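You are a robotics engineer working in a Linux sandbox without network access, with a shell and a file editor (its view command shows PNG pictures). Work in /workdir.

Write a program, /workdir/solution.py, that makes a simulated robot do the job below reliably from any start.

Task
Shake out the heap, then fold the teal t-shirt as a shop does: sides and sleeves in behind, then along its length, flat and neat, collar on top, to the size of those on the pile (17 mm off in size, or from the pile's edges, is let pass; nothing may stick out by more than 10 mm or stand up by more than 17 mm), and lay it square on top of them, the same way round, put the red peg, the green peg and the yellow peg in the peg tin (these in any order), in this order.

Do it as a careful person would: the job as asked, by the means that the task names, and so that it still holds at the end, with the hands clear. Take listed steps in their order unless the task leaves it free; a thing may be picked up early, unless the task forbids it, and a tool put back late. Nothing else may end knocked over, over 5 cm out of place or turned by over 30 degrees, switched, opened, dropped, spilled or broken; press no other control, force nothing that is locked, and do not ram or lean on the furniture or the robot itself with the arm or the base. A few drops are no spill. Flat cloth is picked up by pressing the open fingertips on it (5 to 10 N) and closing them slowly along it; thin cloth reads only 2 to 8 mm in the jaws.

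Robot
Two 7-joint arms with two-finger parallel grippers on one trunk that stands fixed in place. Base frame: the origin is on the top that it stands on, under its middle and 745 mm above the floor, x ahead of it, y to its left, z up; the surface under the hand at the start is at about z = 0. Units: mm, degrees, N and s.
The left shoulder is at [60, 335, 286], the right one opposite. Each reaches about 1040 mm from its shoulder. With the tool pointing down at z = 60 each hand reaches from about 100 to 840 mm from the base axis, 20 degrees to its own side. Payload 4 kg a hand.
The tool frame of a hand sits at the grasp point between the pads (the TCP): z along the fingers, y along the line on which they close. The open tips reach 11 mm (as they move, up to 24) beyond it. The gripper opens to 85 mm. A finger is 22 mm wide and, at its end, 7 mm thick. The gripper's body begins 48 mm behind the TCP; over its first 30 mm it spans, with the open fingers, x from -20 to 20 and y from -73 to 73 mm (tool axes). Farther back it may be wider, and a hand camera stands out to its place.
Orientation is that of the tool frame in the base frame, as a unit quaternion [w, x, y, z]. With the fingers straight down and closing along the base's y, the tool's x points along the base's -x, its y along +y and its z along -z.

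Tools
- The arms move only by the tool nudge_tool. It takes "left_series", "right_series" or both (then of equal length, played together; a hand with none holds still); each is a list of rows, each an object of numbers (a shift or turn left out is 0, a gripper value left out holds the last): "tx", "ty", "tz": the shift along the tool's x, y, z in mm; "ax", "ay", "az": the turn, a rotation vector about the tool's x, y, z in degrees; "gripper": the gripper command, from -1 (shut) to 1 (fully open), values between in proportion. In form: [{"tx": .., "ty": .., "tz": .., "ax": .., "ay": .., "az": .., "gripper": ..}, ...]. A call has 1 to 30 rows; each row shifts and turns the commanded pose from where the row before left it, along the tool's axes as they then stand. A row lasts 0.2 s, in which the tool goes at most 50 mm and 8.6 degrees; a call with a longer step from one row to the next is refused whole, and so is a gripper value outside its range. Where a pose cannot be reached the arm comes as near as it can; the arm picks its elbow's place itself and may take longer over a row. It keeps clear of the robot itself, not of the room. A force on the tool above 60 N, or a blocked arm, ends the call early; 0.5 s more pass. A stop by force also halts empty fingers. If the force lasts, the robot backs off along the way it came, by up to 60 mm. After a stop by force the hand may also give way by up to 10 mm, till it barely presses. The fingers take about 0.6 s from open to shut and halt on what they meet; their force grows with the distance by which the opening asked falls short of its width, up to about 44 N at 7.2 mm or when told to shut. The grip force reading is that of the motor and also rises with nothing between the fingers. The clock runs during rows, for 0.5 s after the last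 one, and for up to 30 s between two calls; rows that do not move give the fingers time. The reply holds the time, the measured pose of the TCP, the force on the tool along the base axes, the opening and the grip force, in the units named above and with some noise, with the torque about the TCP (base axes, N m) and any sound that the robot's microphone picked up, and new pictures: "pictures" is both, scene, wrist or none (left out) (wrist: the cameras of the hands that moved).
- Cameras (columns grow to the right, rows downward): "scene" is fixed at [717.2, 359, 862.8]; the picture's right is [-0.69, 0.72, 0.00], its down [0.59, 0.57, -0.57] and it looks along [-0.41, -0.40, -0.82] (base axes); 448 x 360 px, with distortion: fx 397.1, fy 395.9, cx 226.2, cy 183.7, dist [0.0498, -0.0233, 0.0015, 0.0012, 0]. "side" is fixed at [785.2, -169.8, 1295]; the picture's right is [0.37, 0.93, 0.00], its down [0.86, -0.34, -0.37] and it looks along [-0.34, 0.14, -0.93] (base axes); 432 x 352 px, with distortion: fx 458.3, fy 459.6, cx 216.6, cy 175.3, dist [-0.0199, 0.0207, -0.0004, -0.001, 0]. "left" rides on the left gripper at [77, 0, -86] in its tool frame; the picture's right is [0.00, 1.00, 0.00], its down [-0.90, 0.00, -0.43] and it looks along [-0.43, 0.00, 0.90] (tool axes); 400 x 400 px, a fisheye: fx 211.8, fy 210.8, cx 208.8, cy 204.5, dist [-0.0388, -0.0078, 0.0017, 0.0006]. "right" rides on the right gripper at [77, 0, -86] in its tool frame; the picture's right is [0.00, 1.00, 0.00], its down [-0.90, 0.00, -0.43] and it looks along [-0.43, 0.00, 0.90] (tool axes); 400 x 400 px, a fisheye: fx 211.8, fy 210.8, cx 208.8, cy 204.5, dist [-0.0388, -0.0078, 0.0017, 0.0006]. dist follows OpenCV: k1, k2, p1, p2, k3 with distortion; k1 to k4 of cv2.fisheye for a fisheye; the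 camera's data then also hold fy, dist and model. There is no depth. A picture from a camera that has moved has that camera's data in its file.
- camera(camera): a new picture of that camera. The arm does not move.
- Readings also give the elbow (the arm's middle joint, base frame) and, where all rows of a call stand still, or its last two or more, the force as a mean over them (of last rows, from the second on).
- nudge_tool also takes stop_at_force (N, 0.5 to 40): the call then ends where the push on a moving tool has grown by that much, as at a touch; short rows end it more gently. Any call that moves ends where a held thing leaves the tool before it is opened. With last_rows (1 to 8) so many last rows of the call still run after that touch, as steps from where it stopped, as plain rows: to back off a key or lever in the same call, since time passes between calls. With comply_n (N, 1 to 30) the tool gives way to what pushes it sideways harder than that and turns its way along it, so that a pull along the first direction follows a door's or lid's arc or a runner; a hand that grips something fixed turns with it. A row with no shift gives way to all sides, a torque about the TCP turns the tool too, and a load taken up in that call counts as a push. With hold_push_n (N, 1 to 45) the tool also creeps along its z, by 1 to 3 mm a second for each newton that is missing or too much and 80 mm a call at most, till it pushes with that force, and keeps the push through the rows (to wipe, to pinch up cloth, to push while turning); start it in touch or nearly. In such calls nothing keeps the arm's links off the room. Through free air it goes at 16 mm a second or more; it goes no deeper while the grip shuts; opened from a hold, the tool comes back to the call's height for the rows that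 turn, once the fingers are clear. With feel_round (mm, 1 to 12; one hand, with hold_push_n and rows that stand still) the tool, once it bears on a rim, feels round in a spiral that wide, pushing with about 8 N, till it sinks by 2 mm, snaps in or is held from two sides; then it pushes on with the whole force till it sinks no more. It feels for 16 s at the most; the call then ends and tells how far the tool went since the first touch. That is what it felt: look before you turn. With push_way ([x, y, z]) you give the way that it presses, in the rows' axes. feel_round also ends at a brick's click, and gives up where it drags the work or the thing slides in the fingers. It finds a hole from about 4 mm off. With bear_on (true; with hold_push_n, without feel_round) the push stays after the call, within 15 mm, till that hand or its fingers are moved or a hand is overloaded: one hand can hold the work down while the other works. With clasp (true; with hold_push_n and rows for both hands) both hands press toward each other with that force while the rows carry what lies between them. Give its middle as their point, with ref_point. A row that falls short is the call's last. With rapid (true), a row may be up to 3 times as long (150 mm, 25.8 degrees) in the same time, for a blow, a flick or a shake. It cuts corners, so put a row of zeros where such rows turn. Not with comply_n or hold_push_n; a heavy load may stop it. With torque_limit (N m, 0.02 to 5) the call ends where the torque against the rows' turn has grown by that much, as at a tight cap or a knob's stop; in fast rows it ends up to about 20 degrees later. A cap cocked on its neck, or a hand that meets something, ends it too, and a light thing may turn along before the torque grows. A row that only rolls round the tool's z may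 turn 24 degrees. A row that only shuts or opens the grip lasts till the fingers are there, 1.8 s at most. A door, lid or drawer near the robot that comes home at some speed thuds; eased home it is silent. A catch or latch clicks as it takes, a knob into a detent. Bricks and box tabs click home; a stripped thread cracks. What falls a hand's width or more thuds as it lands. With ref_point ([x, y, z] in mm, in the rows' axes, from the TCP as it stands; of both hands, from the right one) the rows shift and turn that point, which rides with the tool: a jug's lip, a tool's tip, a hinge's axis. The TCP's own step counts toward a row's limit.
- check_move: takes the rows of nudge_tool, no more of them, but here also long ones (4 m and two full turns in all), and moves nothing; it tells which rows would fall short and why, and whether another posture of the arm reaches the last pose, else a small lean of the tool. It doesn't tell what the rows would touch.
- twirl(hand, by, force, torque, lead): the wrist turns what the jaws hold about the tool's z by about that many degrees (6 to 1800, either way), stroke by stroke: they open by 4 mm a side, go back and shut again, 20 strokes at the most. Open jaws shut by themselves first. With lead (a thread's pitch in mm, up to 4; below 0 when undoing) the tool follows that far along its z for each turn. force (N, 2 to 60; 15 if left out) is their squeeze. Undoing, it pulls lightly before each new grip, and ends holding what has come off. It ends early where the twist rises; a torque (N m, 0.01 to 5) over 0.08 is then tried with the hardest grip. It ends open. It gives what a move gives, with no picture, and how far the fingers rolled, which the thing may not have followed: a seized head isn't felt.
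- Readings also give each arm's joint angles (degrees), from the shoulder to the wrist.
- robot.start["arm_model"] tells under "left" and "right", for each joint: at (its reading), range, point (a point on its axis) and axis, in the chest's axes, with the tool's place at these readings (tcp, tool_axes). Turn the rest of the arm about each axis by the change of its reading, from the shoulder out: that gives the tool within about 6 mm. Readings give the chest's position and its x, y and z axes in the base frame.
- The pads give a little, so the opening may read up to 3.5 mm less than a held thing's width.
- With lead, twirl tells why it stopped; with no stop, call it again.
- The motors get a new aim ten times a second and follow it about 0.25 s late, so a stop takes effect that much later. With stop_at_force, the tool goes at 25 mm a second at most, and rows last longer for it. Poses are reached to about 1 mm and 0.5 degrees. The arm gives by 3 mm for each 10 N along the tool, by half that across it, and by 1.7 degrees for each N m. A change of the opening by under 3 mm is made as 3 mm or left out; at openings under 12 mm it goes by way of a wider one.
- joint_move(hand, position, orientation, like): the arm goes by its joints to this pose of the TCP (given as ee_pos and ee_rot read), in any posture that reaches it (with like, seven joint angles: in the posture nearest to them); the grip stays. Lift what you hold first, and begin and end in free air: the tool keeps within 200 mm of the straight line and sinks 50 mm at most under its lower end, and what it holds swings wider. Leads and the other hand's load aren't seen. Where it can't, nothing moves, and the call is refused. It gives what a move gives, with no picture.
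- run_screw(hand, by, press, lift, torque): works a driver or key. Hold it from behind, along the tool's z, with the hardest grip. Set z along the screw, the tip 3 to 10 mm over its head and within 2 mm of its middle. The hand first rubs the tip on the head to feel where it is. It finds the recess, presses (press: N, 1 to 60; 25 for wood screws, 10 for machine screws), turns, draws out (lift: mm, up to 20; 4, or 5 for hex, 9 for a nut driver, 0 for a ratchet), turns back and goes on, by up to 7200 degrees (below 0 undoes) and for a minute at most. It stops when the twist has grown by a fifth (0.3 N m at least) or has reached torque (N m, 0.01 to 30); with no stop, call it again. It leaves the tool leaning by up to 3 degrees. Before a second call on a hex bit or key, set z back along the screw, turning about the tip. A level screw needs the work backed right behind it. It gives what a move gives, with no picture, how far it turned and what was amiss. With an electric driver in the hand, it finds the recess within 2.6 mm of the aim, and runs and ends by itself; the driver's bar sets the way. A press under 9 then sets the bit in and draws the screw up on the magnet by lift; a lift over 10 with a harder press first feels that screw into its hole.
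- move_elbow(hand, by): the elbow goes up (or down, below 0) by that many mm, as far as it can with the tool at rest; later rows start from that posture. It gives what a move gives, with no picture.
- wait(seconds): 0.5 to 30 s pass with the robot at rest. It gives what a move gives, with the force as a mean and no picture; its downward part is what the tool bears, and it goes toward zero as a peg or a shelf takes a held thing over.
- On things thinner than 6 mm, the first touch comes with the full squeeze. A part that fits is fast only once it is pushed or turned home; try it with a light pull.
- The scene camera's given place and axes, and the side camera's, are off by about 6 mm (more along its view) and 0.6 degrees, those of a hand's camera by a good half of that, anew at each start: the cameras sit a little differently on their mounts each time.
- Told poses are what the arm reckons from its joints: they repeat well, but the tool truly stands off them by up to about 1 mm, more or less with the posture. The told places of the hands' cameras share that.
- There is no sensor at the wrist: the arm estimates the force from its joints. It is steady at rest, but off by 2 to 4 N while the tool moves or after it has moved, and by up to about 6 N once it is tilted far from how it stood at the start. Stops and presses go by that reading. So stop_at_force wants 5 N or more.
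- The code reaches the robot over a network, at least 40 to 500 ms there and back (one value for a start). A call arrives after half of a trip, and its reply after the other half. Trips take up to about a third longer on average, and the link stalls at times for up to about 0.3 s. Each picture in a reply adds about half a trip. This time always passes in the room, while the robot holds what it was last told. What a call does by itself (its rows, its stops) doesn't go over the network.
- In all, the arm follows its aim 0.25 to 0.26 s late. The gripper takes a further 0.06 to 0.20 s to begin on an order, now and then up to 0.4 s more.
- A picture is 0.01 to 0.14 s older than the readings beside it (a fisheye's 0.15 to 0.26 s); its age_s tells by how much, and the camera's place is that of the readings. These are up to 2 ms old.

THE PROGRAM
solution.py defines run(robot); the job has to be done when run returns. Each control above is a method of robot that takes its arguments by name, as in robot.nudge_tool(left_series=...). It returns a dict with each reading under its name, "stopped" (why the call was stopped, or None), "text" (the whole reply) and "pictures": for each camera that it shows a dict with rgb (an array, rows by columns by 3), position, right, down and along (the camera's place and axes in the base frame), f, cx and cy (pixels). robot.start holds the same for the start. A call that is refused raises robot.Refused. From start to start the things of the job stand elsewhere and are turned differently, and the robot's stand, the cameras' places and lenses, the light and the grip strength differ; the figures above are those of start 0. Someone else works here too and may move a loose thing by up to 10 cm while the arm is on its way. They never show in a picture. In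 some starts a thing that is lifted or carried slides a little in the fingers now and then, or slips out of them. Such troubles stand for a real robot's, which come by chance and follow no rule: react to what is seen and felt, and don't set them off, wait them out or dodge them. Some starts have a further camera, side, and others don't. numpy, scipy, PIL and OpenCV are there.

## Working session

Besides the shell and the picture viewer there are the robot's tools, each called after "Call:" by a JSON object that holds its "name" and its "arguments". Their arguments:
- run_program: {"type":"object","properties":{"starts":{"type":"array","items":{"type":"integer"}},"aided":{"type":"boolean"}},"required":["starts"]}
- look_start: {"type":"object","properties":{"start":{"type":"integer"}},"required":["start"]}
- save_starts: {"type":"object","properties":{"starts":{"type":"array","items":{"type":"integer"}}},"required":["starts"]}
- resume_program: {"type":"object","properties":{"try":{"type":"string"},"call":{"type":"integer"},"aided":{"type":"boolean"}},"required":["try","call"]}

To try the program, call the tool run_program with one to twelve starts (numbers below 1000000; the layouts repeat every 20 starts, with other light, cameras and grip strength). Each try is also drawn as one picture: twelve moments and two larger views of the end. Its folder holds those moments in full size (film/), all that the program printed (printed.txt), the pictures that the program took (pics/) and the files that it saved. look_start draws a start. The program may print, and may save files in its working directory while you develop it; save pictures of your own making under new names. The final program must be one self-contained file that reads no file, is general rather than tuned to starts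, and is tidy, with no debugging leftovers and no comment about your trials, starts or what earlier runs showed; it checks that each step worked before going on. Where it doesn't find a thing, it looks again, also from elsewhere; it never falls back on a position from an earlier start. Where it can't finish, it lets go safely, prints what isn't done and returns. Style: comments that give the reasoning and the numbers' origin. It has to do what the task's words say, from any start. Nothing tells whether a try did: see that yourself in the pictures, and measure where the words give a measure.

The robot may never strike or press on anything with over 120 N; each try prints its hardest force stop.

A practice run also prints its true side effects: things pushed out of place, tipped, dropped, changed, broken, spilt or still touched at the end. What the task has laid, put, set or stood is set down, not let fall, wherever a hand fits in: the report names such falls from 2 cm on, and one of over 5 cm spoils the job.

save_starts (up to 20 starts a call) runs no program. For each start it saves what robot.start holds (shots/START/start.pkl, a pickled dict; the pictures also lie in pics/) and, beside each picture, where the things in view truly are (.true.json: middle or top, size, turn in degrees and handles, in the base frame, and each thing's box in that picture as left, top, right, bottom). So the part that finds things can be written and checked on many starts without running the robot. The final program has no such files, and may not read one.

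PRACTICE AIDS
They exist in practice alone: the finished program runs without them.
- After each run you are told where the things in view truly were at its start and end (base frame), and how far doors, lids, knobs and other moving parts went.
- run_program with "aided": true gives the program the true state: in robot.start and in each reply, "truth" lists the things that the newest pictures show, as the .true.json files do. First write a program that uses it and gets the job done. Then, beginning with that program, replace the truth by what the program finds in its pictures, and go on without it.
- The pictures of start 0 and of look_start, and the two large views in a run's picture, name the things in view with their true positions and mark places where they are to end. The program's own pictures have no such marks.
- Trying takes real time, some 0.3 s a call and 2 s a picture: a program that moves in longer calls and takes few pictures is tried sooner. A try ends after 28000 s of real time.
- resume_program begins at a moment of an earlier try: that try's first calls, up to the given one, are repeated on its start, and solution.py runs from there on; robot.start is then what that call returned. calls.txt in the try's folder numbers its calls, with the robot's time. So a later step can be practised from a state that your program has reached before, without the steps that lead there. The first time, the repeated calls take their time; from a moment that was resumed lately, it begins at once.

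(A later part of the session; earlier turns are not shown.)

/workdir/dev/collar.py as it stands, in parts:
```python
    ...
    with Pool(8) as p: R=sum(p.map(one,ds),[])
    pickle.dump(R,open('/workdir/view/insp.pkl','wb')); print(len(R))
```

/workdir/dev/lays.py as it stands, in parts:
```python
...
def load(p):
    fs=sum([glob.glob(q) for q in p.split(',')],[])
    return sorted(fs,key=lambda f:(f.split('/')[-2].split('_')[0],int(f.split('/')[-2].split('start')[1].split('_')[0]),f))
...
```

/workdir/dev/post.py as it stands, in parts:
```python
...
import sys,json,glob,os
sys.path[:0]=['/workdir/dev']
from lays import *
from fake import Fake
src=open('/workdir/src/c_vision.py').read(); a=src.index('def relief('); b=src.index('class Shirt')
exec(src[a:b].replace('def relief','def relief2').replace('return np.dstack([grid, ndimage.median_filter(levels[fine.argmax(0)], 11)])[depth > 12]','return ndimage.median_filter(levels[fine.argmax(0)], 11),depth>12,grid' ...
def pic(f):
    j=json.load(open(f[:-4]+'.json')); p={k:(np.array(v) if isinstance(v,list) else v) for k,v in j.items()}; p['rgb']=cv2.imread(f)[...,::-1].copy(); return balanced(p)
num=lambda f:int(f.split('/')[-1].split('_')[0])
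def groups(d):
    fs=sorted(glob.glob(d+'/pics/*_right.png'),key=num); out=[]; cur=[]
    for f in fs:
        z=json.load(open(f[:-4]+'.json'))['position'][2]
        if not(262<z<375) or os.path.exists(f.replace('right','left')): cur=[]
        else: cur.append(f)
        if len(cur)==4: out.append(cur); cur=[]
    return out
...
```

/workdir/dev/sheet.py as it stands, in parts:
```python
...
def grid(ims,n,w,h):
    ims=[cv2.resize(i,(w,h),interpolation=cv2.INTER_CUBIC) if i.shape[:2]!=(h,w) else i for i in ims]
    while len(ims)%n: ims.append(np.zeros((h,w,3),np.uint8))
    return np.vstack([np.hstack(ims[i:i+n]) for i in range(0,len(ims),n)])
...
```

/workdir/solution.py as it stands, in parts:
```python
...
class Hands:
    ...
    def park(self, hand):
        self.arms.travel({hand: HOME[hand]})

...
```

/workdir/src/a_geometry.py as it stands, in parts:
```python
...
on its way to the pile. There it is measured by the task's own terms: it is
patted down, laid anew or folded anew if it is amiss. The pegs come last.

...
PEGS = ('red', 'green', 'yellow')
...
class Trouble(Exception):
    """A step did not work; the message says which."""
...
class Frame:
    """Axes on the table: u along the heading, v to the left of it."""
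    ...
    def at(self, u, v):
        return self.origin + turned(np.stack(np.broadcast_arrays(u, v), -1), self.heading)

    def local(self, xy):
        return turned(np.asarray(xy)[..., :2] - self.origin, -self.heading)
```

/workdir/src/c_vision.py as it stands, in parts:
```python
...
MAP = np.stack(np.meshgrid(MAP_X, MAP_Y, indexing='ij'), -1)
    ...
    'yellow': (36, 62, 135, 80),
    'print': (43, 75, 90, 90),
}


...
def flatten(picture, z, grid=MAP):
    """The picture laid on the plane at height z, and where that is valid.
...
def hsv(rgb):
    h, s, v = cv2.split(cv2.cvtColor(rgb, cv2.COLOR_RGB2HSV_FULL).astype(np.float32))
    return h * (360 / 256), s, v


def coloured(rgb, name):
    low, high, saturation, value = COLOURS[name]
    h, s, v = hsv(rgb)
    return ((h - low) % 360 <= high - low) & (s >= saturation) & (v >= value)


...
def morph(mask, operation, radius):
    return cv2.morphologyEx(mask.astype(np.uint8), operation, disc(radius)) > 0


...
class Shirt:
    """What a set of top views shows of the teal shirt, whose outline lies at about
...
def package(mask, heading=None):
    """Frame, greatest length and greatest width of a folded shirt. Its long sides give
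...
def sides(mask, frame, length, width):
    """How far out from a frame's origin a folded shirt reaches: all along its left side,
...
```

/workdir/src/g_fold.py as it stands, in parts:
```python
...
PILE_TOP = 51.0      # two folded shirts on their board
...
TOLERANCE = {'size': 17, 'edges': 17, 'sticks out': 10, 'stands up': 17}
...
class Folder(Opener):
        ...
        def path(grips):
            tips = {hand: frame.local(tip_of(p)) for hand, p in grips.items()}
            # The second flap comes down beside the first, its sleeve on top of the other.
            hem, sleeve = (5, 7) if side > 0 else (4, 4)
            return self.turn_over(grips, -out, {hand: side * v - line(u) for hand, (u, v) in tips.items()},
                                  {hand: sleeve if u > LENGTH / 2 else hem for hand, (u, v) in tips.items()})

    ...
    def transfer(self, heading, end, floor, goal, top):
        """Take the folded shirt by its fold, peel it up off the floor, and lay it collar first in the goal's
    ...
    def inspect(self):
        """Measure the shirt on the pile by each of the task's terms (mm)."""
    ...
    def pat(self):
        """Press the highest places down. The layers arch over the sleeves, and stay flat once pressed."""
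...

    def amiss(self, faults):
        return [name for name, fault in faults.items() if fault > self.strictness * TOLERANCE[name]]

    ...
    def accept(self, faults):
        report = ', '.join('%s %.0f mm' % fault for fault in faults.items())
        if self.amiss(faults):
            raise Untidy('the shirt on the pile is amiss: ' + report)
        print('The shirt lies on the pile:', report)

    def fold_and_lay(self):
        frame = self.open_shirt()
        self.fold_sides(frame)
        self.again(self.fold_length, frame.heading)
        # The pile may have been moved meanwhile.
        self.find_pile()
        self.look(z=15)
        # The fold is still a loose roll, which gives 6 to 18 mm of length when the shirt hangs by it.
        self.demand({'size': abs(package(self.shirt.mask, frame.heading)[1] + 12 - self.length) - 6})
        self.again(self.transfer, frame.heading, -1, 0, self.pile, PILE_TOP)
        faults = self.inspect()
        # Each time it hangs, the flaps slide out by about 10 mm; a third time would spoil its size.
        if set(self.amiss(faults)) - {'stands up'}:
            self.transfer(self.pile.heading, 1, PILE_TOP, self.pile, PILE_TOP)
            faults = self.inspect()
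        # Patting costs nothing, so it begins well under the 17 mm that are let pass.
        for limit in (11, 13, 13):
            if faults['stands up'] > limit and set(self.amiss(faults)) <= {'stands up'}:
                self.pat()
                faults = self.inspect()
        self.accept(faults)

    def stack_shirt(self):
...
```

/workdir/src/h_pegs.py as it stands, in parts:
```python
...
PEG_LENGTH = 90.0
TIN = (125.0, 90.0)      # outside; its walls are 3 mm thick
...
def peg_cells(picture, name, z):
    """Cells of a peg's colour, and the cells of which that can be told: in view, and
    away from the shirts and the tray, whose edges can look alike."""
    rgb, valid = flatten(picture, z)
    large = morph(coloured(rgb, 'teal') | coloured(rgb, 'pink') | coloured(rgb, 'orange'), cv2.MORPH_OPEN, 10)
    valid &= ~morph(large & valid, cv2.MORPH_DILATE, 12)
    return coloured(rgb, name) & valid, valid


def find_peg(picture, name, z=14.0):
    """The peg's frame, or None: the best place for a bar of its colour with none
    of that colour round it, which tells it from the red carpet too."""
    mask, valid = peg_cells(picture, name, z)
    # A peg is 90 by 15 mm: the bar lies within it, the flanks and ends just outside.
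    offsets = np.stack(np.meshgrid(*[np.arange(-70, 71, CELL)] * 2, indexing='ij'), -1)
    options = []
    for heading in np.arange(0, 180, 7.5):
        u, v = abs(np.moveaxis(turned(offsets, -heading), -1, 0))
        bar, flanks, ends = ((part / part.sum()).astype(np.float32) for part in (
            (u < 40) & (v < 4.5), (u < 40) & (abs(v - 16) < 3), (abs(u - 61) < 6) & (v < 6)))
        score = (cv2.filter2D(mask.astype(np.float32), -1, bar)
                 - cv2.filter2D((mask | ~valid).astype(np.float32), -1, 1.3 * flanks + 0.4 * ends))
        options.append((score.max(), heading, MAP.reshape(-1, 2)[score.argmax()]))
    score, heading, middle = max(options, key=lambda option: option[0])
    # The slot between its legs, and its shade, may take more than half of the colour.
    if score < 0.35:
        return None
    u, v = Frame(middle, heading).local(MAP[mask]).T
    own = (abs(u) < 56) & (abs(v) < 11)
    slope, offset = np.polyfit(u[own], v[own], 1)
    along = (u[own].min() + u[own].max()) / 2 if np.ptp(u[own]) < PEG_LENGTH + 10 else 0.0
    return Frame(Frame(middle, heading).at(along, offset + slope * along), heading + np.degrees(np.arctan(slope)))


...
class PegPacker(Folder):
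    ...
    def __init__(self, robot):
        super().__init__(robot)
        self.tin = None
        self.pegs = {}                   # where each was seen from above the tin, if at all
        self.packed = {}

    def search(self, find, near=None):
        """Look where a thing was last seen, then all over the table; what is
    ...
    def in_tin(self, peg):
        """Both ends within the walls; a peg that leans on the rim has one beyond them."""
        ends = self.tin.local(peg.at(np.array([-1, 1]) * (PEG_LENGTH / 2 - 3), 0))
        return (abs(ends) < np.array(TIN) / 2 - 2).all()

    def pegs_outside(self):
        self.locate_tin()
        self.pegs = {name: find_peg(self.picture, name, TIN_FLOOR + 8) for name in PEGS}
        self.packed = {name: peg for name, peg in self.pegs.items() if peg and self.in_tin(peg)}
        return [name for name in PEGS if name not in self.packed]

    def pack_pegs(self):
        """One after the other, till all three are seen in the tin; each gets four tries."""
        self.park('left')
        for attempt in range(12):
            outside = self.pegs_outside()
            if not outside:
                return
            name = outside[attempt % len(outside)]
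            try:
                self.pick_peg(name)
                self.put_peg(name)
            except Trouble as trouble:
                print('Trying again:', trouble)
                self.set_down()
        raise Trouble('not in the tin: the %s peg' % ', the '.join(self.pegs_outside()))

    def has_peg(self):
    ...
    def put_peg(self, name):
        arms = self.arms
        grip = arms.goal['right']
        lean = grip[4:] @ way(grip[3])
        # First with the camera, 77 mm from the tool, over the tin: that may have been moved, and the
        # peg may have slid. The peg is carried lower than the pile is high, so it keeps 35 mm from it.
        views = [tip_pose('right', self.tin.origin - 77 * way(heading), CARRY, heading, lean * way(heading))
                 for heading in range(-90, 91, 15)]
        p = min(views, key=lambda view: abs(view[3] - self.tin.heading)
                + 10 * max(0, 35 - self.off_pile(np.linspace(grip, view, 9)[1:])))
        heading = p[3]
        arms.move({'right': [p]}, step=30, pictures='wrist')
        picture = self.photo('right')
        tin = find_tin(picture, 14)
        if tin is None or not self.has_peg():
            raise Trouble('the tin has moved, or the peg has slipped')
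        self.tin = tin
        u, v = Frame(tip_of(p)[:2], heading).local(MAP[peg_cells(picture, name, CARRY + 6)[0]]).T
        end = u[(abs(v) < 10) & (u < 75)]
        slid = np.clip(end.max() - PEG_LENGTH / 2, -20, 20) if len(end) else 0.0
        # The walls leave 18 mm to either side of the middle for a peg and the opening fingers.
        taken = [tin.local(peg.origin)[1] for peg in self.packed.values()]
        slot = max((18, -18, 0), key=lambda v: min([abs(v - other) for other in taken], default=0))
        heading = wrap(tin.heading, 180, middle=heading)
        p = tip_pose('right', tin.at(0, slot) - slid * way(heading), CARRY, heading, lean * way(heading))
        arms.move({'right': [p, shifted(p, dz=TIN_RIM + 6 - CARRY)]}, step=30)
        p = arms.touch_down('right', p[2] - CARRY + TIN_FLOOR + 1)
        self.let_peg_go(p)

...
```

View /workdir/view/a.png

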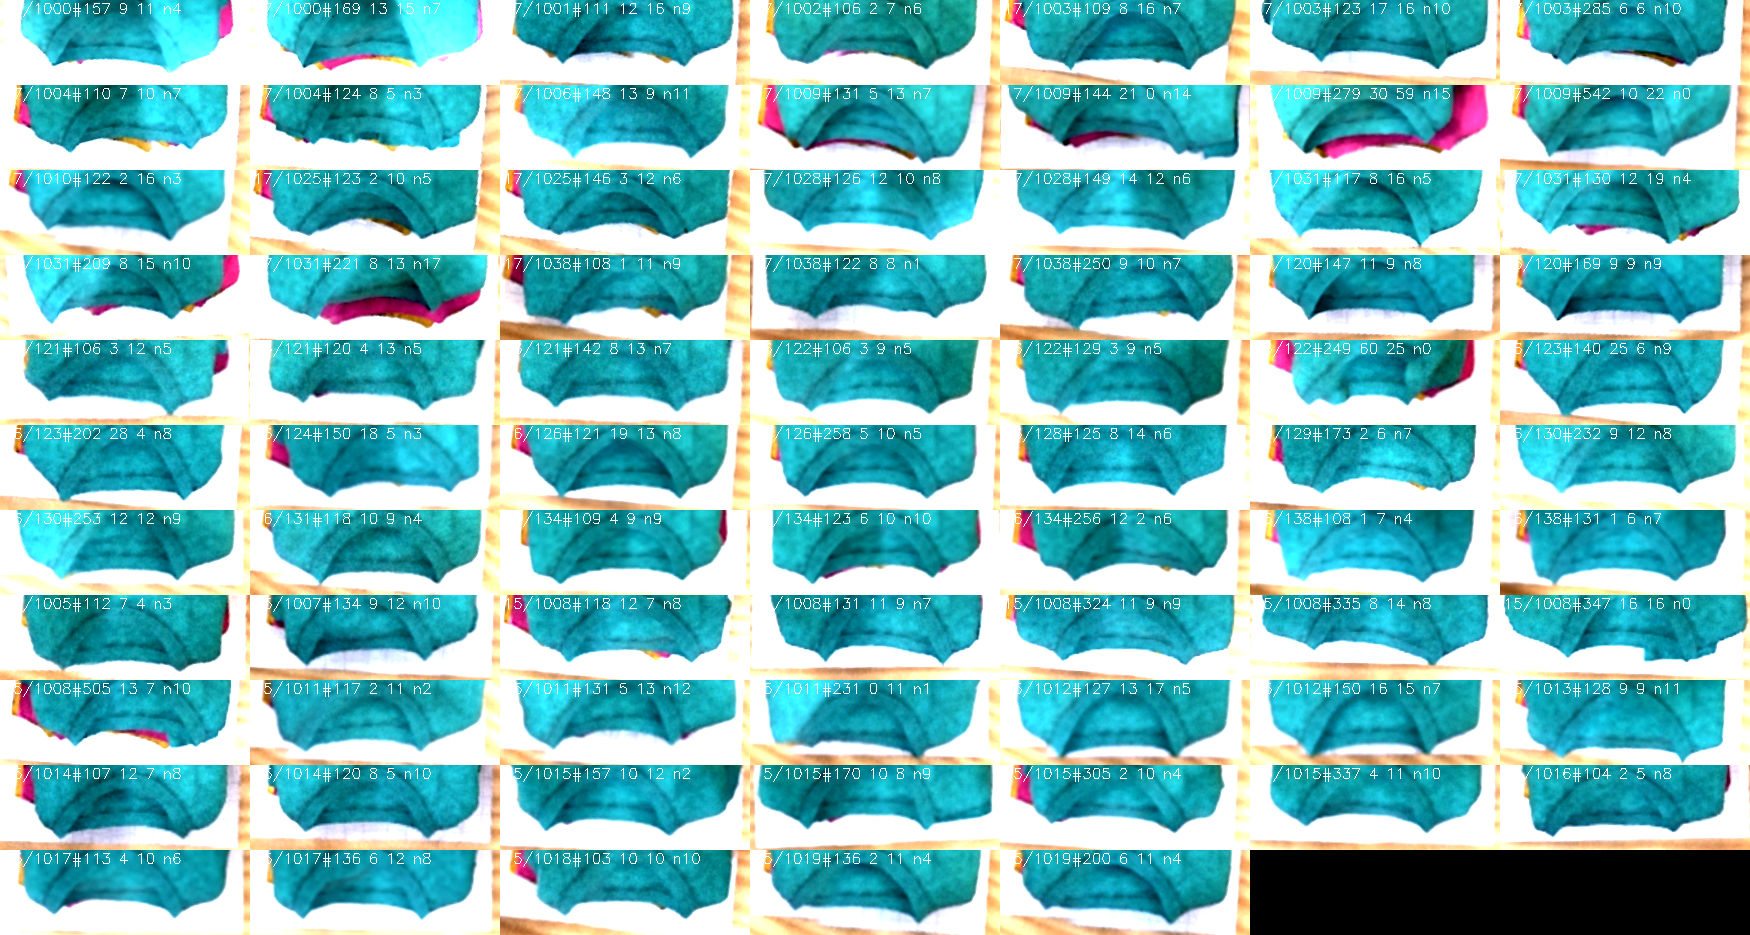

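```bash
cd /workdir; timeout 570 python3 dev/post.py 017 1000,1003,1004,1009,1031,1038 all 2>&1 | cut -c1-170
```

```text
1000 15 58.7 pile [ 303. -109.] -17.0 227 188 46.0
1000 141 418.6 pile [ 303. -109.] -16.9 226 188 47.0
1000 157 444.9 {'size': 3, 'edges': 18, 'sticks out': 9, 'stands up': 23} 229x184 turn -2.6 u -113..115 v -87..98 max 95
1000 169 486.0 {'size': 3, 'edges': 11, 'sticks out': 7, 'stands up': 16} 229x190 turn -2.5 u -106..120 v -89..101 max 88
1000 191 539.6 {'size': 4, 'edges': 11, 'sticks out': 8, 'stands up': 12} 229x192 turn -3.0 u -108..119 v -89..102 max 84
1000 325 921.9 pile [ 303. -109.] -17.0 226 186 47.0
1000 338 942.5 {'size': 10, 'edges': 12, 'sticks out': 8, 'stands up': 19} 222x176 turn -2.7 u -103..116 v -82..94 max 91
1000 359 995.0 {'size': 12, 'edges': 12, 'sticks out': 6, 'stands up': 14} 227x175 turn -3.0 u -107..115 v -81..93 max 86
1000 380 1043.7 {'size': 9, 'edges': 10, 'sticks out': 6, 'stands up': 13} 226x177 turn -2.4 u -107..115 v -85..93 max 85
1000 420 None {'size': 9, 'edges': 11, 'sticks out': 6, 'stands up': 13} 226x177 turn -2.5 u -107..116 v -84..92 max 85
1003 15 62.1 pile [ 379. -354.] 5.9 227 187 50.0
1003 94 291.8 pile [ 378. -354.] 5.8 228 187 51.0
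1003 109 339.8 {'size': 6, 'edges': 15, 'sticks out': 7, 'stands up': 18} 224x193 turn 4.6 u -115..112 v -106..87 max 90
1003 123 380.8 {'size': 13, 'edges': 12, 'sticks out': 9, 'stands up': 17} 230x200 turn -0.5 u -120..109 v -96..103 max 89
1003 272 793.6 pile [ 379. -354.] 6.0 227 185 51.0
1003 285 826.9 {'size': 9, 'edges': 10, 'sticks out': 4, 'stands up': 16} 218x179 turn 0.3 u -104..113 v -90..88 max 88
1003 306 879.1 {'size': 7, 'edges': 7, 'sticks out': 5, 'stands up': 9} 220x182 turn 0.1 u -106..113 v -91..90 max 81
1003 346 None {'size': 6, 'edges': 6, 'sticks out': 5, 'stands up': 9} 221x182 turn 0.1 u -106..113 v -91..90 max 81
1004 15 62.1 pile [ 336. -308.] -16.2 226 187 50.0
1004 95 292.9 pile [ 336. -308.] -16.1 226 187 50.0
1004 110 321.6 {'size': 5, 'edges': 13, 'sticks out': 5, 'stands up': 17} 223x182 turn 1.9 u -109..114 v -97..86 max 89
1004 124 354.9 {'size': 2, 'edges': 11, 'sticks out': 3, 'stands up': 15} 224x188 turn 3.2 u -107..112 v -102..88 max 87
1004 146 410.4 {'size': 4, 'edges': 11, 'sticks out': 3, 'stands up': 12} 222x190 turn 2.9 u -107..112 v -102..88 max 84
1004 245 None {'size': 4, 'edges': 11, 'sticks out': 3, 'stands up': 12} 222x190 turn 2.8 u -107..111 v -102..88 max 84
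1009 15 60.3 pile [ 302. -429.] -0.9 227 185 50.0
1009 117 354.1 pile [ 302. -429.] -1.1 227 185 51.0
1009 131 404.4 {'size': 11, 'edges': 18, 'sticks out': 8, 'stands up': 23} 237x195 turn 3.1 u -103..128 v -97..98 max 95
1009 144 444.6 {'size': 22, 'edges': 18, 'sticks out': 7, 'stands up': 16} 229x207 turn -1.4 u -110..121 v -98..109 max 88
1009 266 811.1 pile [ 301. -431.] -0.7 227 185 52.0
1009 279 844.3 {'size': 30, 'edges': 42, 'sticks out': 21, 'stands up': 30} 221x215 turn -4.8 u -90..123 v -103..106 max 102
1009 291 873.6 {'size': 23, 'edges': 36, 'sticks out': 26, 'stands up': 29} 219x208 turn -4.1 u -94..118 v -97..111 max 101
1009 530 1524.6 pile [ 302. -430.] -0.9 227 184 51.0
1009 542 1553.2 {'size': 7, 'edges': 12, 'sticks out': 6, 'stands up': 19} 234x185 turn 1.5 u -115..116 v -97..87 max 91
1009 563 1600.1 {'size': 10, 'edges': 12, 'sticks out': 7, 'stands up': 14} 236x187 turn 1.6 u -117..116 v -97..90 max 86
1009 608 None {'size': 9, 'edges': 12, 'sticks out': 6, 'stands up': 14} 236x187 turn 1.6 u -117..116 v -97..90 max 86
1031 15 55.9 pile [ 337. -344.] 29.0 226 185 50.0
1031 102 299.2 pile [ 337. -345.] 28.9 226 185 50.0
1031 117 345.7 {'size': 11, 'edges': 15, 'sticks out': 5, 'stands up': 12} 237x192 turn -2.4 u -128..111 v -92..98 max 84
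1031 130 389.9 {'size': 14, 'edges': 20, 'sticks out': 5, 'stands up': 17} 237x199 turn 0.3 u -112..123 v -89..109 max 89
1031 196 573.6 pile [ 337. -345.] 29.2 226 185 50.0
1031 209 598.6 {'size': 3, 'edges': 22, 'sticks out': 6, 'stands up': 16} 229x187 turn -5.3 u -110..110 v -87..102 max 88
1031 221 628.5 {'size': 7, 'edges': 13, 'sticks out': 8, 'stands up': 18} 219x192 turn -1.2 u -99..116 v -92..100 max 90
1031 243 681.8 {'size': 5, 'edges': 10, 'sticks out': 7, 'stands up': 11} 221x190 turn -1.2 u -103..115 v -90..99 max 83
1031 294 None {'size': 5, 'edges': 10, 'sticks out': 7, 'stands up': 11} 222x190 turn -1.5 u -103..116 v -91..99 max 83
1038 15 62.1 pile [ 301. -411.] 9.2 226 185 52.0
1038 92 292.6 pile [ 301. -411.] 9.3 227 186 52.0
1038 108 344.7 {'size': 8, 'edges': 16, 'sticks out': 5, 'stands up': 17} 219x182 turn 3.6 u -114..107 v -102..83 max 89
1038 122 381.8 {'size': 15, 'edges': 19, 'sticks out': 8, 'stands up': 15} 212x196 turn -1.1 u -108..102 v -91..104 max 87
1038 237 704.5 pile [ 301. -412.] 9.5 226 185 51.0
1038 250 742.0 {'size': 5, 'edges': 9, 'sticks out': 7, 'stands up': 17} 226x190 turn 2.0 u -115..113 v -100..91 max 89
1038 271 806.4 {'size': 6, 'edges': 9, 'sticks out': 9, 'stands up': 11} 227x191 turn 1.8 u -115..114 v -100..92 max 83
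1038 312 None {'size': 6, 'edges': 9, 'sticks out': 9, 'stands up': 12} 228x191 turn 1.7 u -115..115 v -100..92 max 84
```

View /workdir/view/a.png

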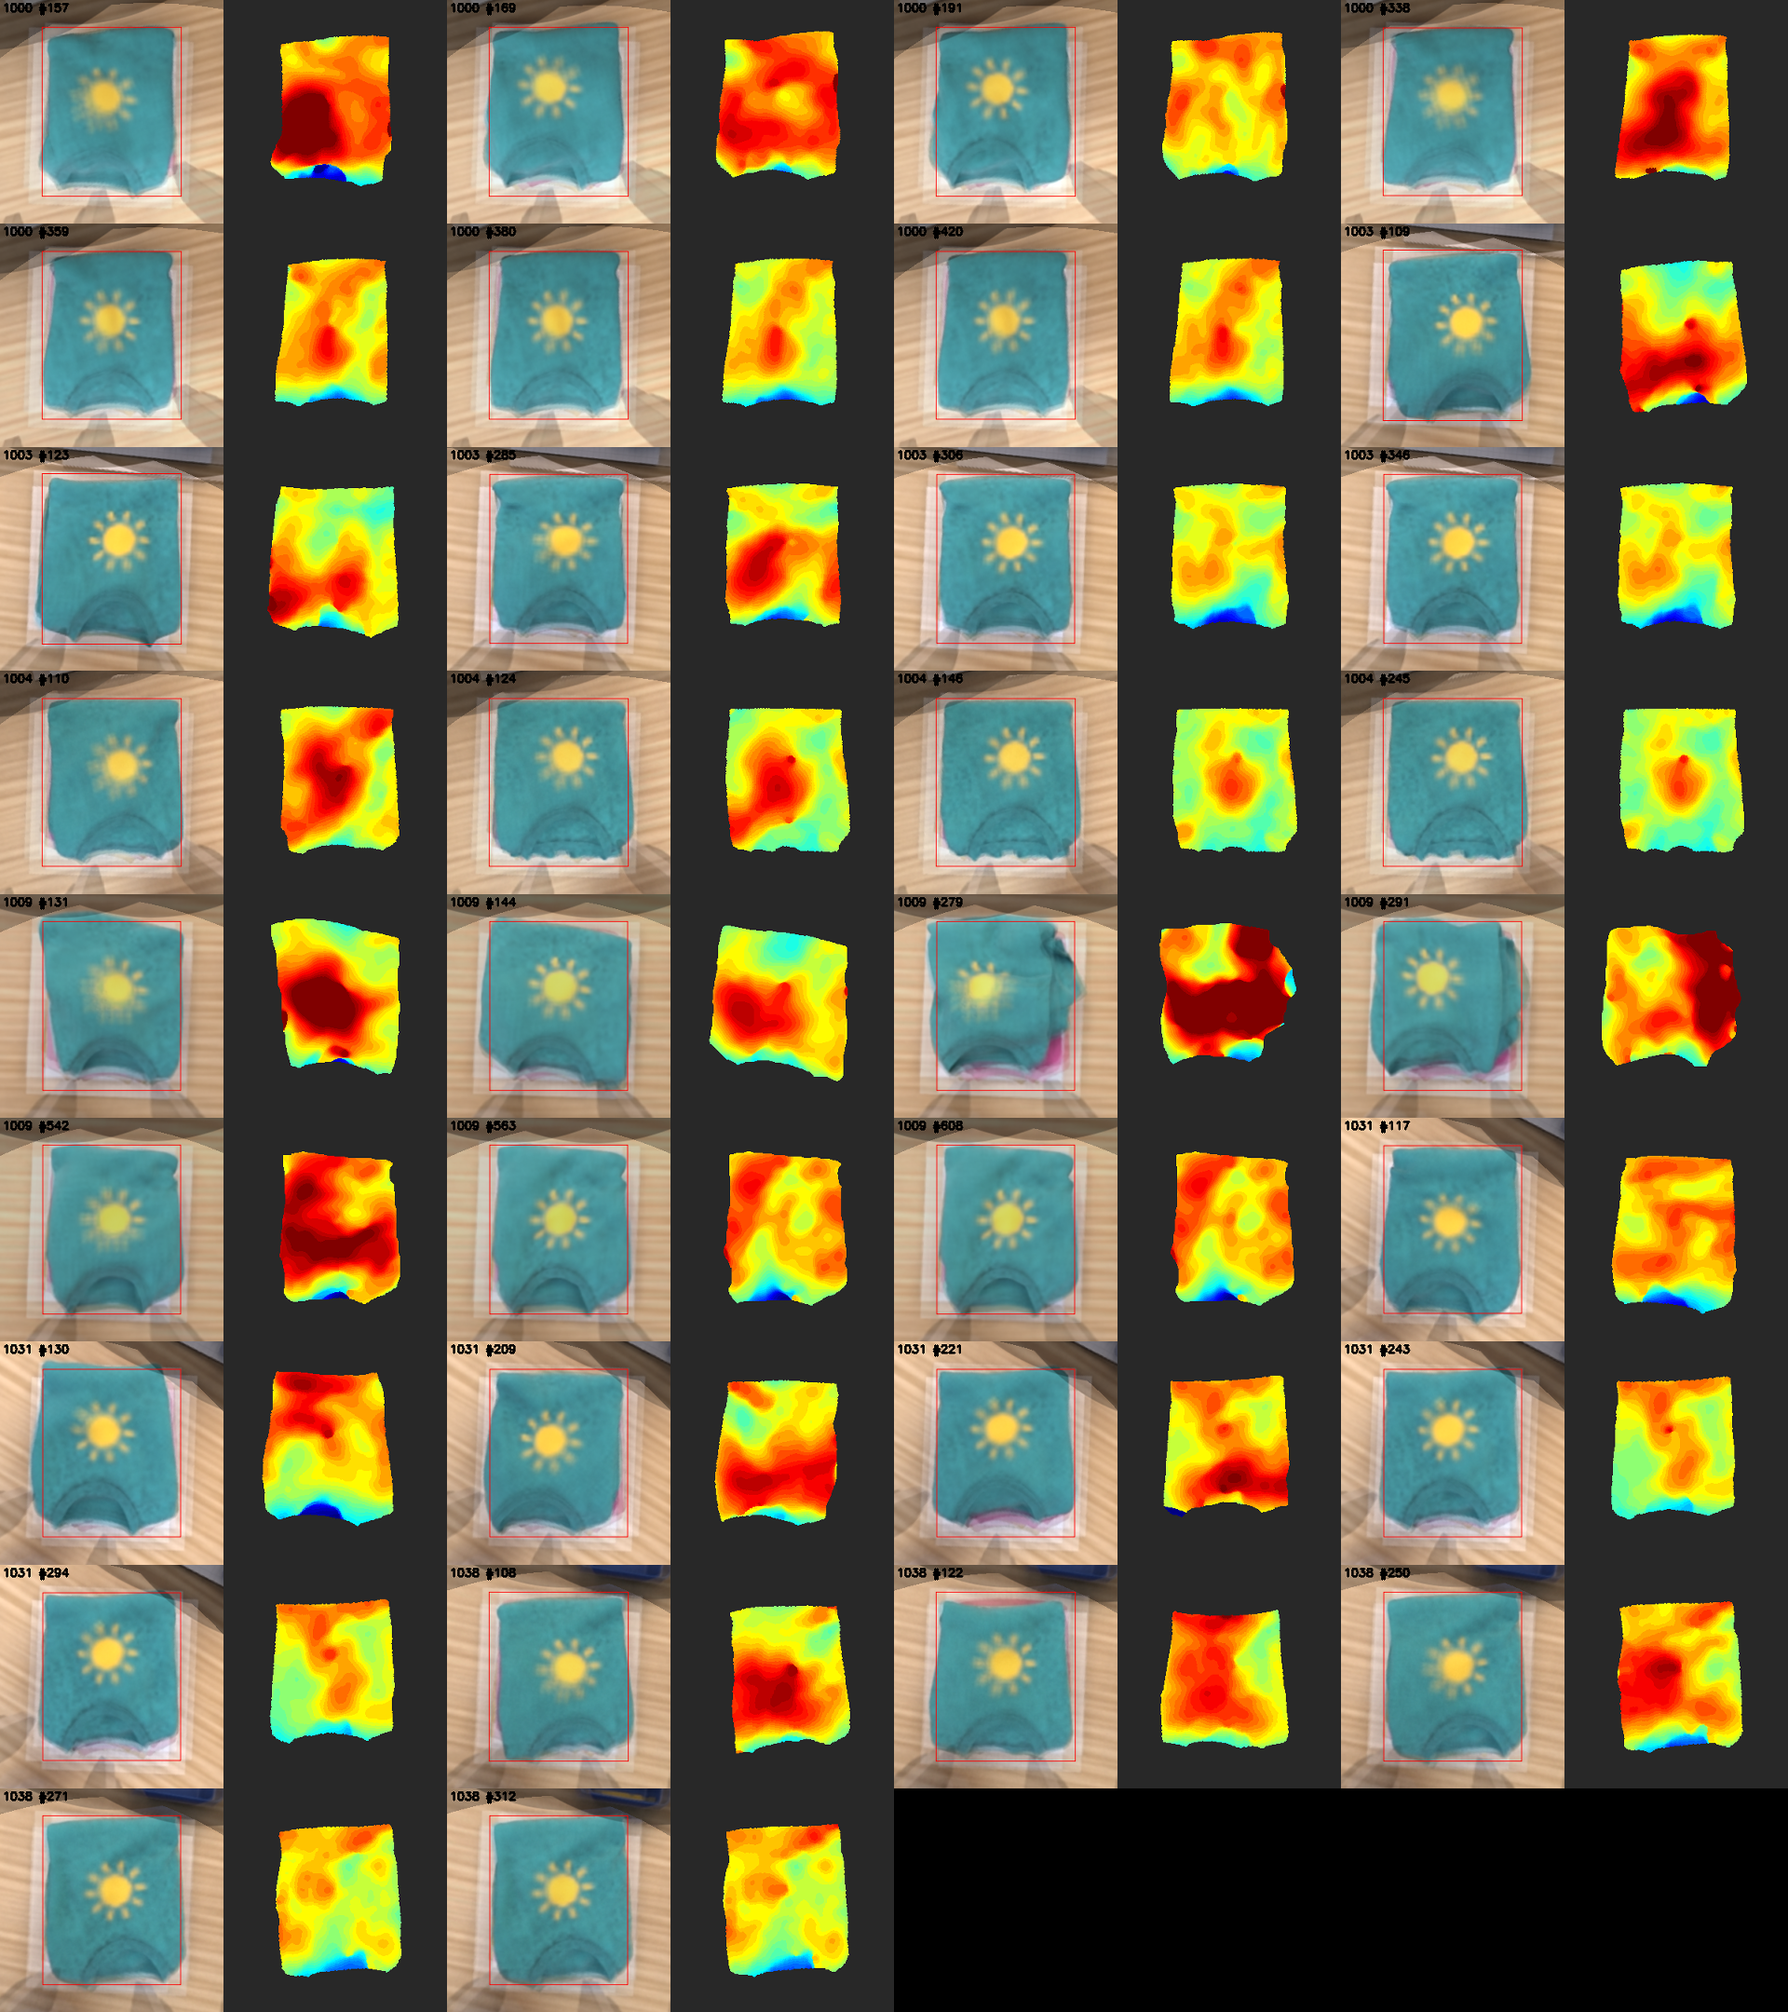

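```bash
cd /workdir; cat > dev/collar3.py <<'E'
import sys,pickle
sys.path[:0]=['/workdir/dev']
from post import *
R=pickle.load(open('/workdir/view/insp.pkl','rb')); rows=[]; seen=set()
for r in R:
    P=[pic(f) for f in r['files']]; pile=Frame(r['origin'],r['heading']); sh=Shirt(P,r['top']+12,0.07)
    fr,l,w=package(sh.mask,pile.heading)
    key=(r['name'].split('#')[0],tuple((fr.origin/6).round()))
    if key in seen: continue
    seen.add(key)
    fold=sides(sh.mask,fr,l,w)[2]; pu=fr.local(MAP[sh.print]).mean(0)[0]
    U,Vv=np.meshgrid(np.linspace(-55,-130,85),np.linspace(110,-110,250),indexing='ij'); gr=fr.at(U,Vv)
    wt=np.array([np.exp(-np.linalg.norm(gr-p['position'][:2],axis=-1)/4) for p in P]); wt/=wt.sum(0)
    im=sum(flatten(p,r['top']+12,gr)[0]*x[...,None] for p,x in zip(P,wt)); g=np.median(im[0:30,60:190,1])
    im=np.clip((im-g*0.45)*150/(g*0.55),0,255).astype(np.uint8)[...,::-1].copy()
    cv2.putText(im,f"{r['name']} {np.median(fold)-pu:.0f} {fold.min()-pu:.0f}",(3,13),0,0.48,(255,255,255),1); rows.append((np.median(fold)-pu,im))
rows.sort(key=lambda r:r[0]); print([round(r[0]) for r in rows])
cv2.imwrite('/workdir/view/a.png',grid([r[1] for r in rows[:28]],4,450,153))
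E
timeout 500 python3 dev/collar3.py
cat > dev/redfp.py <<'E'
import sys
sys.path[:0]=['/workdir/dev']
from post import *
ims=[]
for n in (176,177,196,227,228,230,238):
    p=pic(f'/workdir/runs/017_start1004/pics/{n}_right.png'); f=find_peg(p,'red'); print(n,f and (f.origin.round(),round(f.heading)))
    if not f: continue
    rgb,valid=flatten(p,14); m,v=peg_cells(p,'red',14); i,j=int((f.origin[0]-40)/2),int((f.origin[1]+760)/2)
    sl=np.s_[max(0,i-45):i+45,max(0,j-45):j+45]; a=rgb[sl][...,::-1].copy(); b=a.copy(); b[m[sl]]=255; b[~v[sl]]=0
    ims+=[a,b]; print(np.median(np.dstack(hsv(rgb))[sl][m[sl]],0))
cv2.imwrite('/workdir/view/b.png',grid(ims,8,220,220))
E
python3 dev/redfp.py
```

```text
[76, 78, 78, 79, 80, 80, 81, 82, 82, 83, 86, 87, 88, 89, 89, 89, 90, 90, 91, 91, 91, 91, 91, 92, 92, 93, 93, 93, 93, 93, 94, 94, 94, 95, 95, 95, 95, 95, 96, 96, 96, 97, 97, 97, 98, 98, 98, 99, 99, 99, 99, 100, 100, 100, 100, 101, 101, 101, 101, 102, 103, 103, 104, 104, 105, 105, 105, 106, 106, 107, 107, 107, 113, 114, 117]
176 (array([ 500., -688.]), -1)
[355.78125 121.      146.     ]
177 (array([ 244., -698.]), -1)
[348.75 123.   136.  ]
196 (array([ 244., -698.]), -1)
[348.75 122.5  145.  ]
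227 (array([ 730., -385.]), 78)
[  1.40625 122.      136.     ]
228 None
230 (array([732., -62.]), 92)
[355.78125 121.      118.     ]
238 (array([ 605., -454.]), 173)
[351.5625 162.      92.5   ]
```

View /workdir/view/a.png

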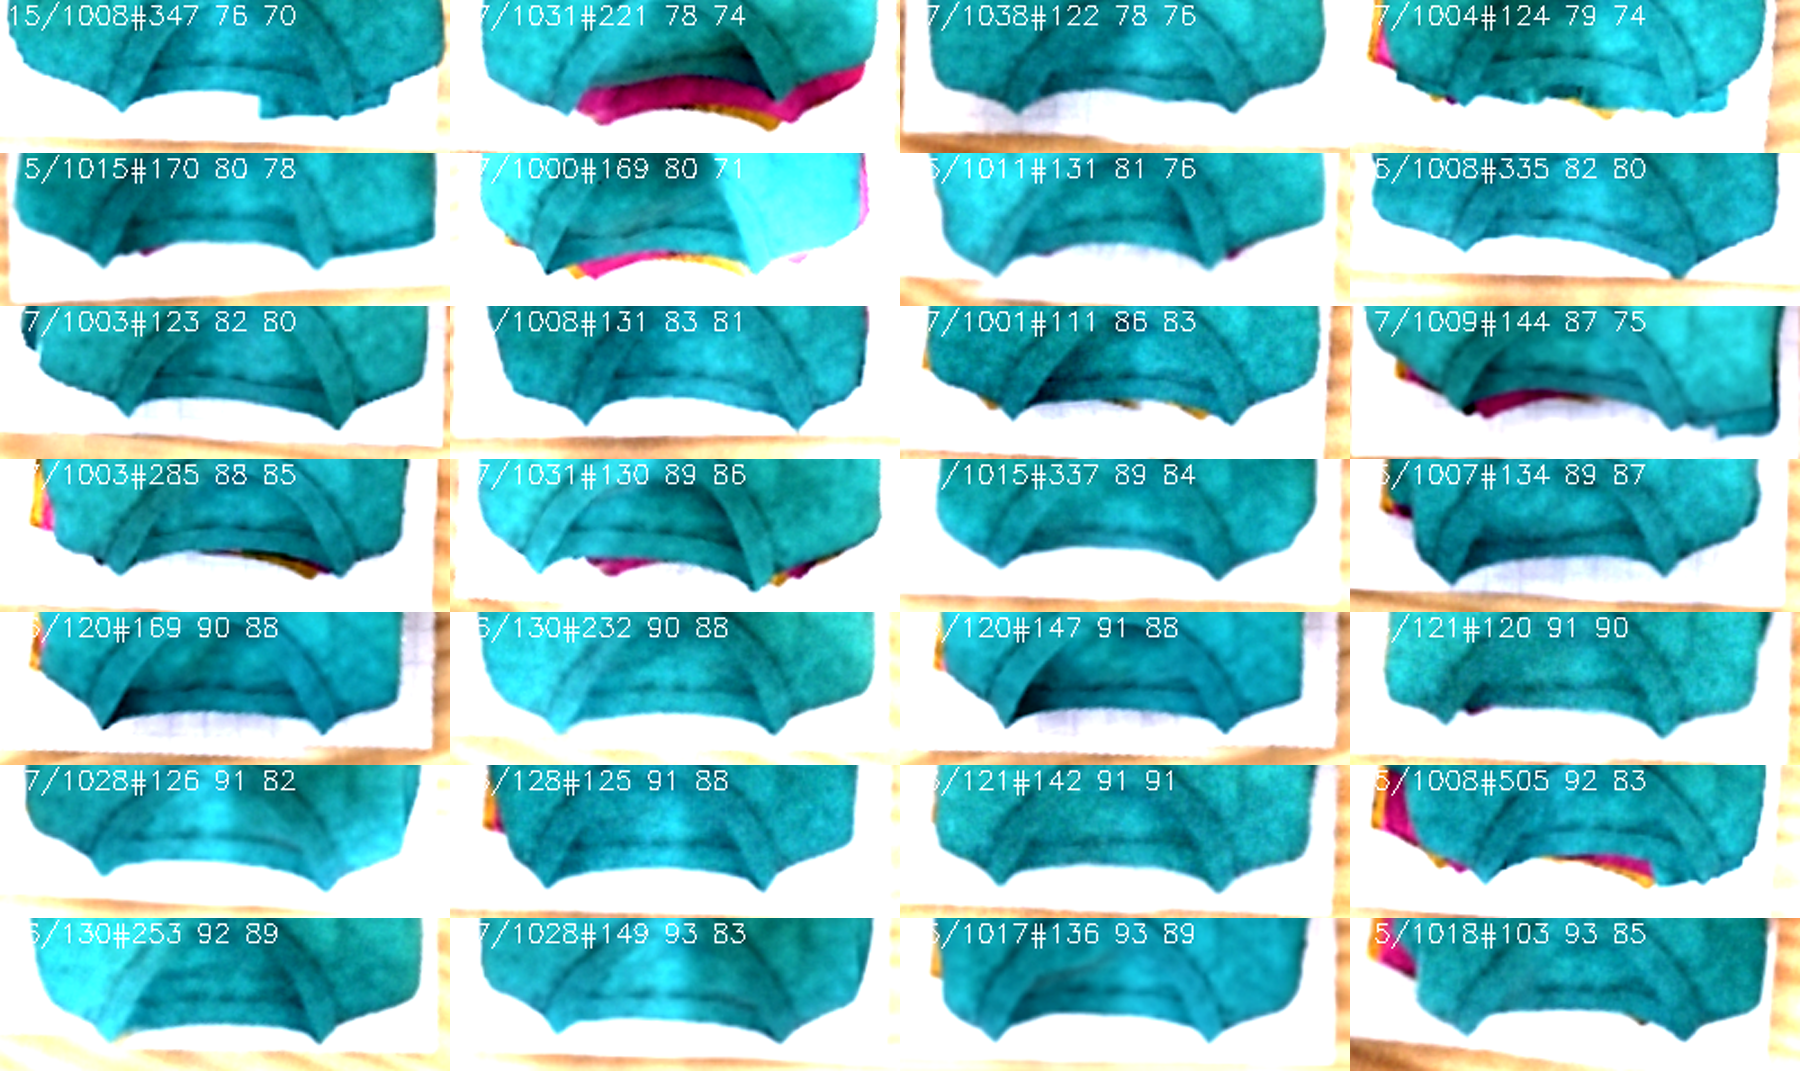

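View /workdir/view/b.png

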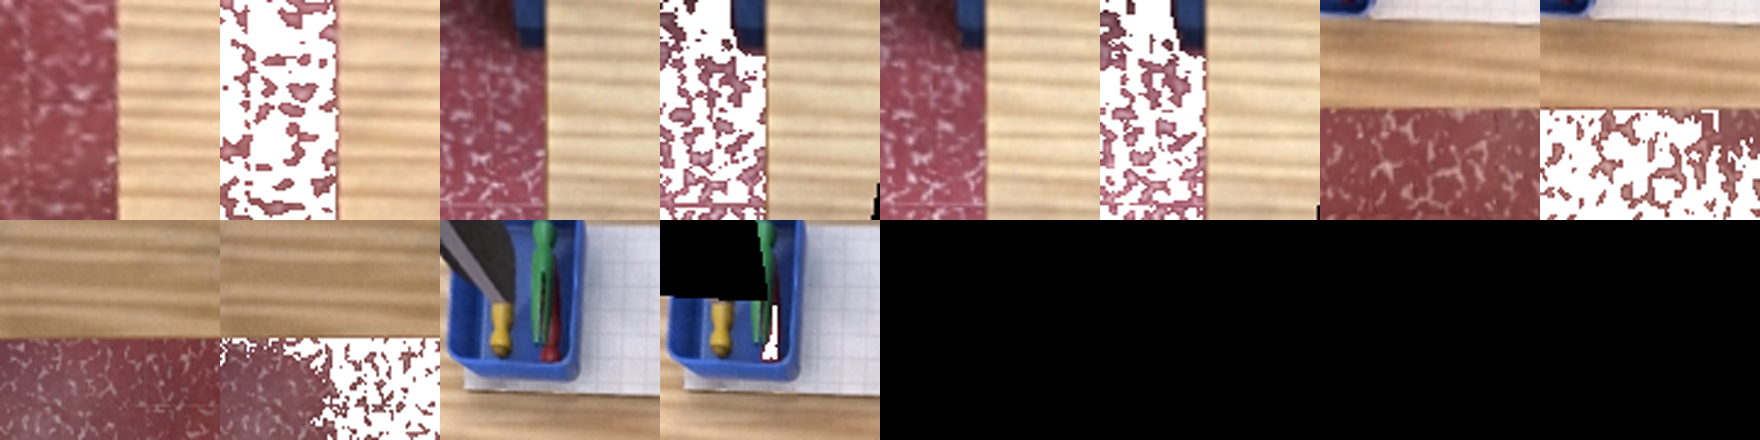

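```bash
cd /workdir; cp -r src old/src_run017; python3 - <<'E'
def sub(f,a,b):
    s=open(f).read(); assert s.count(a)==1,(f,a,s.count(a)); open(f,'w').write(s.replace(a,b))
A='src/a_geometry.py'; C='src/c_vision.py'; G='src/g_fold.py'; H='src/h_pegs.py'
sub(A,'patted down, laid anew or folded anew if it is amiss. The pegs come last.','patted down, and taken back and folded anew if it is amiss. The pegs come last.')
sub(G,'''        faults = self.inspect()
        # Each time it hangs, the flaps slide out by about 10 mm; a third time would spoil its size.
        if set(self.amiss(faults)) - {'stands up'}:
            self.transfer(self.pile.heading, 1, PILE_TOP, self.pile, PILE_TOP)
            faults = self.inspect()
        # Patting costs nothing, so it begins well under the 17 mm that are let pass.
        for limit in (11, 13, 13):
            if faults['stands up'] > limit and set(self.amiss(faults)) <= {'stands up'}:
                self.pat()
                faults = self.inspect()
        self.accept(faults)
''','''        faults = self.smooth()
        # Lifted and laid again it may lie straighter, but the flaps and the hem slide
        # out by about 10 mm each time it hangs: so only if no new fold is to come.
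        if self.last_attempt and set(self.amiss(faults)) - {'stands up'}:
            self.transfer(self.pile.heading, 1, PILE_TOP, self.pile, PILE_TOP)
            faults = self.smooth()
        self.accept(faults)
''')
sub(G,'''    def amiss(self, faults):
''','''    def smooth(self):
        """Pat the shirt down, unless it is to be folded anew in any case; gives the faults that are left."""
        faults = self.inspect()
        # Patting harms nothing, so it begins well under the 17 mm that are let pass.
        for limit in (11, 13, 13):
            spoilt = any(faults[name] > TOLERANCE[name] for name in ('size', 'edges', 'sticks out'))
            if faults['stands up'] > limit and (self.last_attempt or not spoilt):
                self.pat()
                faults = self.inspect()
        return faults

    def amiss(self, faults):
''')
sub(C,"""    'print': (43, 75, 90, 90),
""","""    'print': (43, 75, 90, 90),
    'carpet': (330, 378, 50, 30),
""")
sub(H,'''    return coloured(rgb, name) & valid, valid
''','''    # The carpet, seen past the table's edge, is as red as the peg, but over twice as wide.
    carpet = morph(morph(coloured(rgb, 'carpet'), cv2.MORPH_CLOSE, 3), cv2.MORPH_OPEN, 18)
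    return coloured(rgb, name) & valid & ~morph(carpet, cv2.MORPH_DILATE, 10), valid
''')
sub(H,'''    """The peg's frame, or None: the best place for a bar of its colour with none
    of that colour round it, which tells it from the red carpet too."""
''','''    """The peg's frame, or None: the best place for a bar of its colour with none of that colour round it."""
''')
sub(H,'''        self.packed = {}

''','''
''')
sub(H,'''        self.packed = {name: peg for name, peg in self.pegs.items() if peg and self.in_tin(peg)}
        return [name for name in PEGS if name not in self.packed]
''','''        return [name for name, peg in self.pegs.items() if not (peg and self.in_tin(peg))]
''')
sub(H,'''        """One after the other, till all three are seen in the tin; each gets four tries."""
        self.park('left')
        for attempt in range(12):
            outside = self.pegs_outside()
            if not outside:
                return
            name = outside[attempt % len(outside)]
            try:
''','''        """Till all three are seen in the tin. A peg gets a second try before it is the
        next one's turn, so that one left on the rim is put right before it is covered."""
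        self.park('left')
        tries = dict.fromkeys(PEGS, 0)
        for _ in range(12):
            outside = self.pegs_outside()
            if not outside:
                return
            name = min(outside, key=lambda other: tries[other] // 2)
            tries[name] += 1
            try:
''')
sub(H,'''        end = u[(abs(v) < 10) & (u < 75)]
        slid = np.clip(end.max() - PEG_LENGTH / 2, -20, 20) if len(end) else 0.0
''','''        end = u[(abs(v) < 10) & (u < PEG_LENGTH)]
        # The fingers, 22 mm wide and leaning, fit in the tin up to 32 mm from its middle.
        slid = np.clip(end.max() - PEG_LENGTH / 2, -32, 32) if len(end) else 0.0
''')
sub(H,'''        taken = [tin.local(peg.origin)[1] for peg in self.packed.values()]
''','''        others = [tin.local(peg.origin) for other, peg in self.pegs.items() if peg and other != name]
        taken = [at[1] for at in others if (abs(at) < np.array(TIN) / 2).all()]
''')
sub(H,'''        raise Trouble('not in the tin: the %s peg' % ', the '.join(self.pegs_outside()))
''','''        outside = self.pegs_outside()
        if outside:
            raise Trouble('not seen in the tin: the %s peg' % ', the '.join(outside))
''')
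E
cat src/[a-z]_*.py > solution.py; awk 'length>120{print FILENAME": "FNR": "length}' src/*.py; grep -n packed solution.py; cat dev/lays.py | head -12
cat > dev/redall.py <<'E'
import sys,importlib.util
sys.path[:0]=['/workdir/dev']
from post import *
spec=importlib.util.spec_from_file_location('oldsol','/workdir/runs/017_start1004/solution.py'); O=importlib.util.module_from_spec(spec); spec.loader.exec_module(O)
import solution as N
same=0
for d in sorted(glob.glob('/workdir/runs/017_start*')):
    G=groups(d); a,b=num(G[-2][-1]),num(G[-1][0])
    for f in sorted(glob.glob(d+'/pics/*_right.png'),key=num):
        if not a<num(f)<b: continue
        p=pic(f)
        if p['position'][2]<200:
            # a carried peg
            x=np.cross(p['right'],np.cross([0,0,-1.],p['right'])); 
            for name in PEGS:
                mo,mn=O.peg_cells(p,name,66)[0],N.peg_cells(p,name,66)[0]; near=np.linalg.norm(MAP-p['position'][:2],axis=-1)<80
                if (mo&near).sum()!=(mn&near).sum(): print('carried differs',f,name,(mo&near).sum(),(mn&near).sum())
            continue
        o,n=O.find_peg(p,'red'),N.find_peg(p,'red')
        if (o is None)!=(n is None) or (o and np.linalg.norm(o.origin-n.origin)>1): print(d[-4:],num(f),o and o.origin.round(),n and n.origin.round(),flush=True)
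        else: same+=1
print(same)
E
timeout 560 python3 dev/redall.py
```

```text
import sys,glob,pickle
sys.path[:0]=['/workdir/dev','/workdir/src']
from sheet import grid
exec(''.join(open(f).read() for f in sorted(glob.glob('/workdir/src/[a-z]_*.py'))))
def load(p):
    fs=sum([glob.glob(q) for q in p.split(',')],[])
    return sorted(fs,key=lambda f:(f.split('/')[-2].split('_')[0],int(f.split('/')[-2].split('start')[1].split('_')[0]),f))
def tile(f,draw=True):
    d=pickle.load(open(f,'rb')); d['pictures']=[balanced(p) for p in d['pictures']]; sh=Shirt(d['pictures'])
    (a,va),(b,vb)=sh.views[0],sh.views[-1]
    w=np.clip((MAP[...,1]-d['yc'])/60+.5,0.001,.999)*va; w2=(1-w)*vb+1e-6
    im=((a*w[...,None]+b*w2[...,None])/(w+w2)[...,None]).astype(np.uint8)[...,::-1].copy()
carried differs /workdir/runs/017_start1003/pics/329_right.png red 339 203
1004 176 [ 500. -688.] None
1004 177 [ 244. -698.] None
1004 195 [ 502. -687.] None
1004 196 [ 244. -698.] [ 584. -448.]
1004 203 [ 500. -688.] None
1004 204 [ 245. -698.] [ 584. -448.]
1004 211 [ 500. -688.] None
1004 212 [ 245. -700.] [ 584. -446.]
1004 219 [ 502. -688.] None
1004 220 [ 241. -698.] None
1004 227 [ 730. -385.] None
1004 229 [ 730. -148.] None
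1004 230 [732. -62.] None
1004 237 [ 730. -383.] None
carried differs /workdir/runs/017_start1025/pics/170_right.png red 298 140
carried differs /workdir/runs/017_start1025/pics/188_right.png red 295 147
carried differs /workdir/runs/017_start1028/pics/173_right.png red 125 119
1038 277 [ 628. -393.] [ 616. -394.]
1038 279 [ 624. -395.] [ 617. -396.]
113
```

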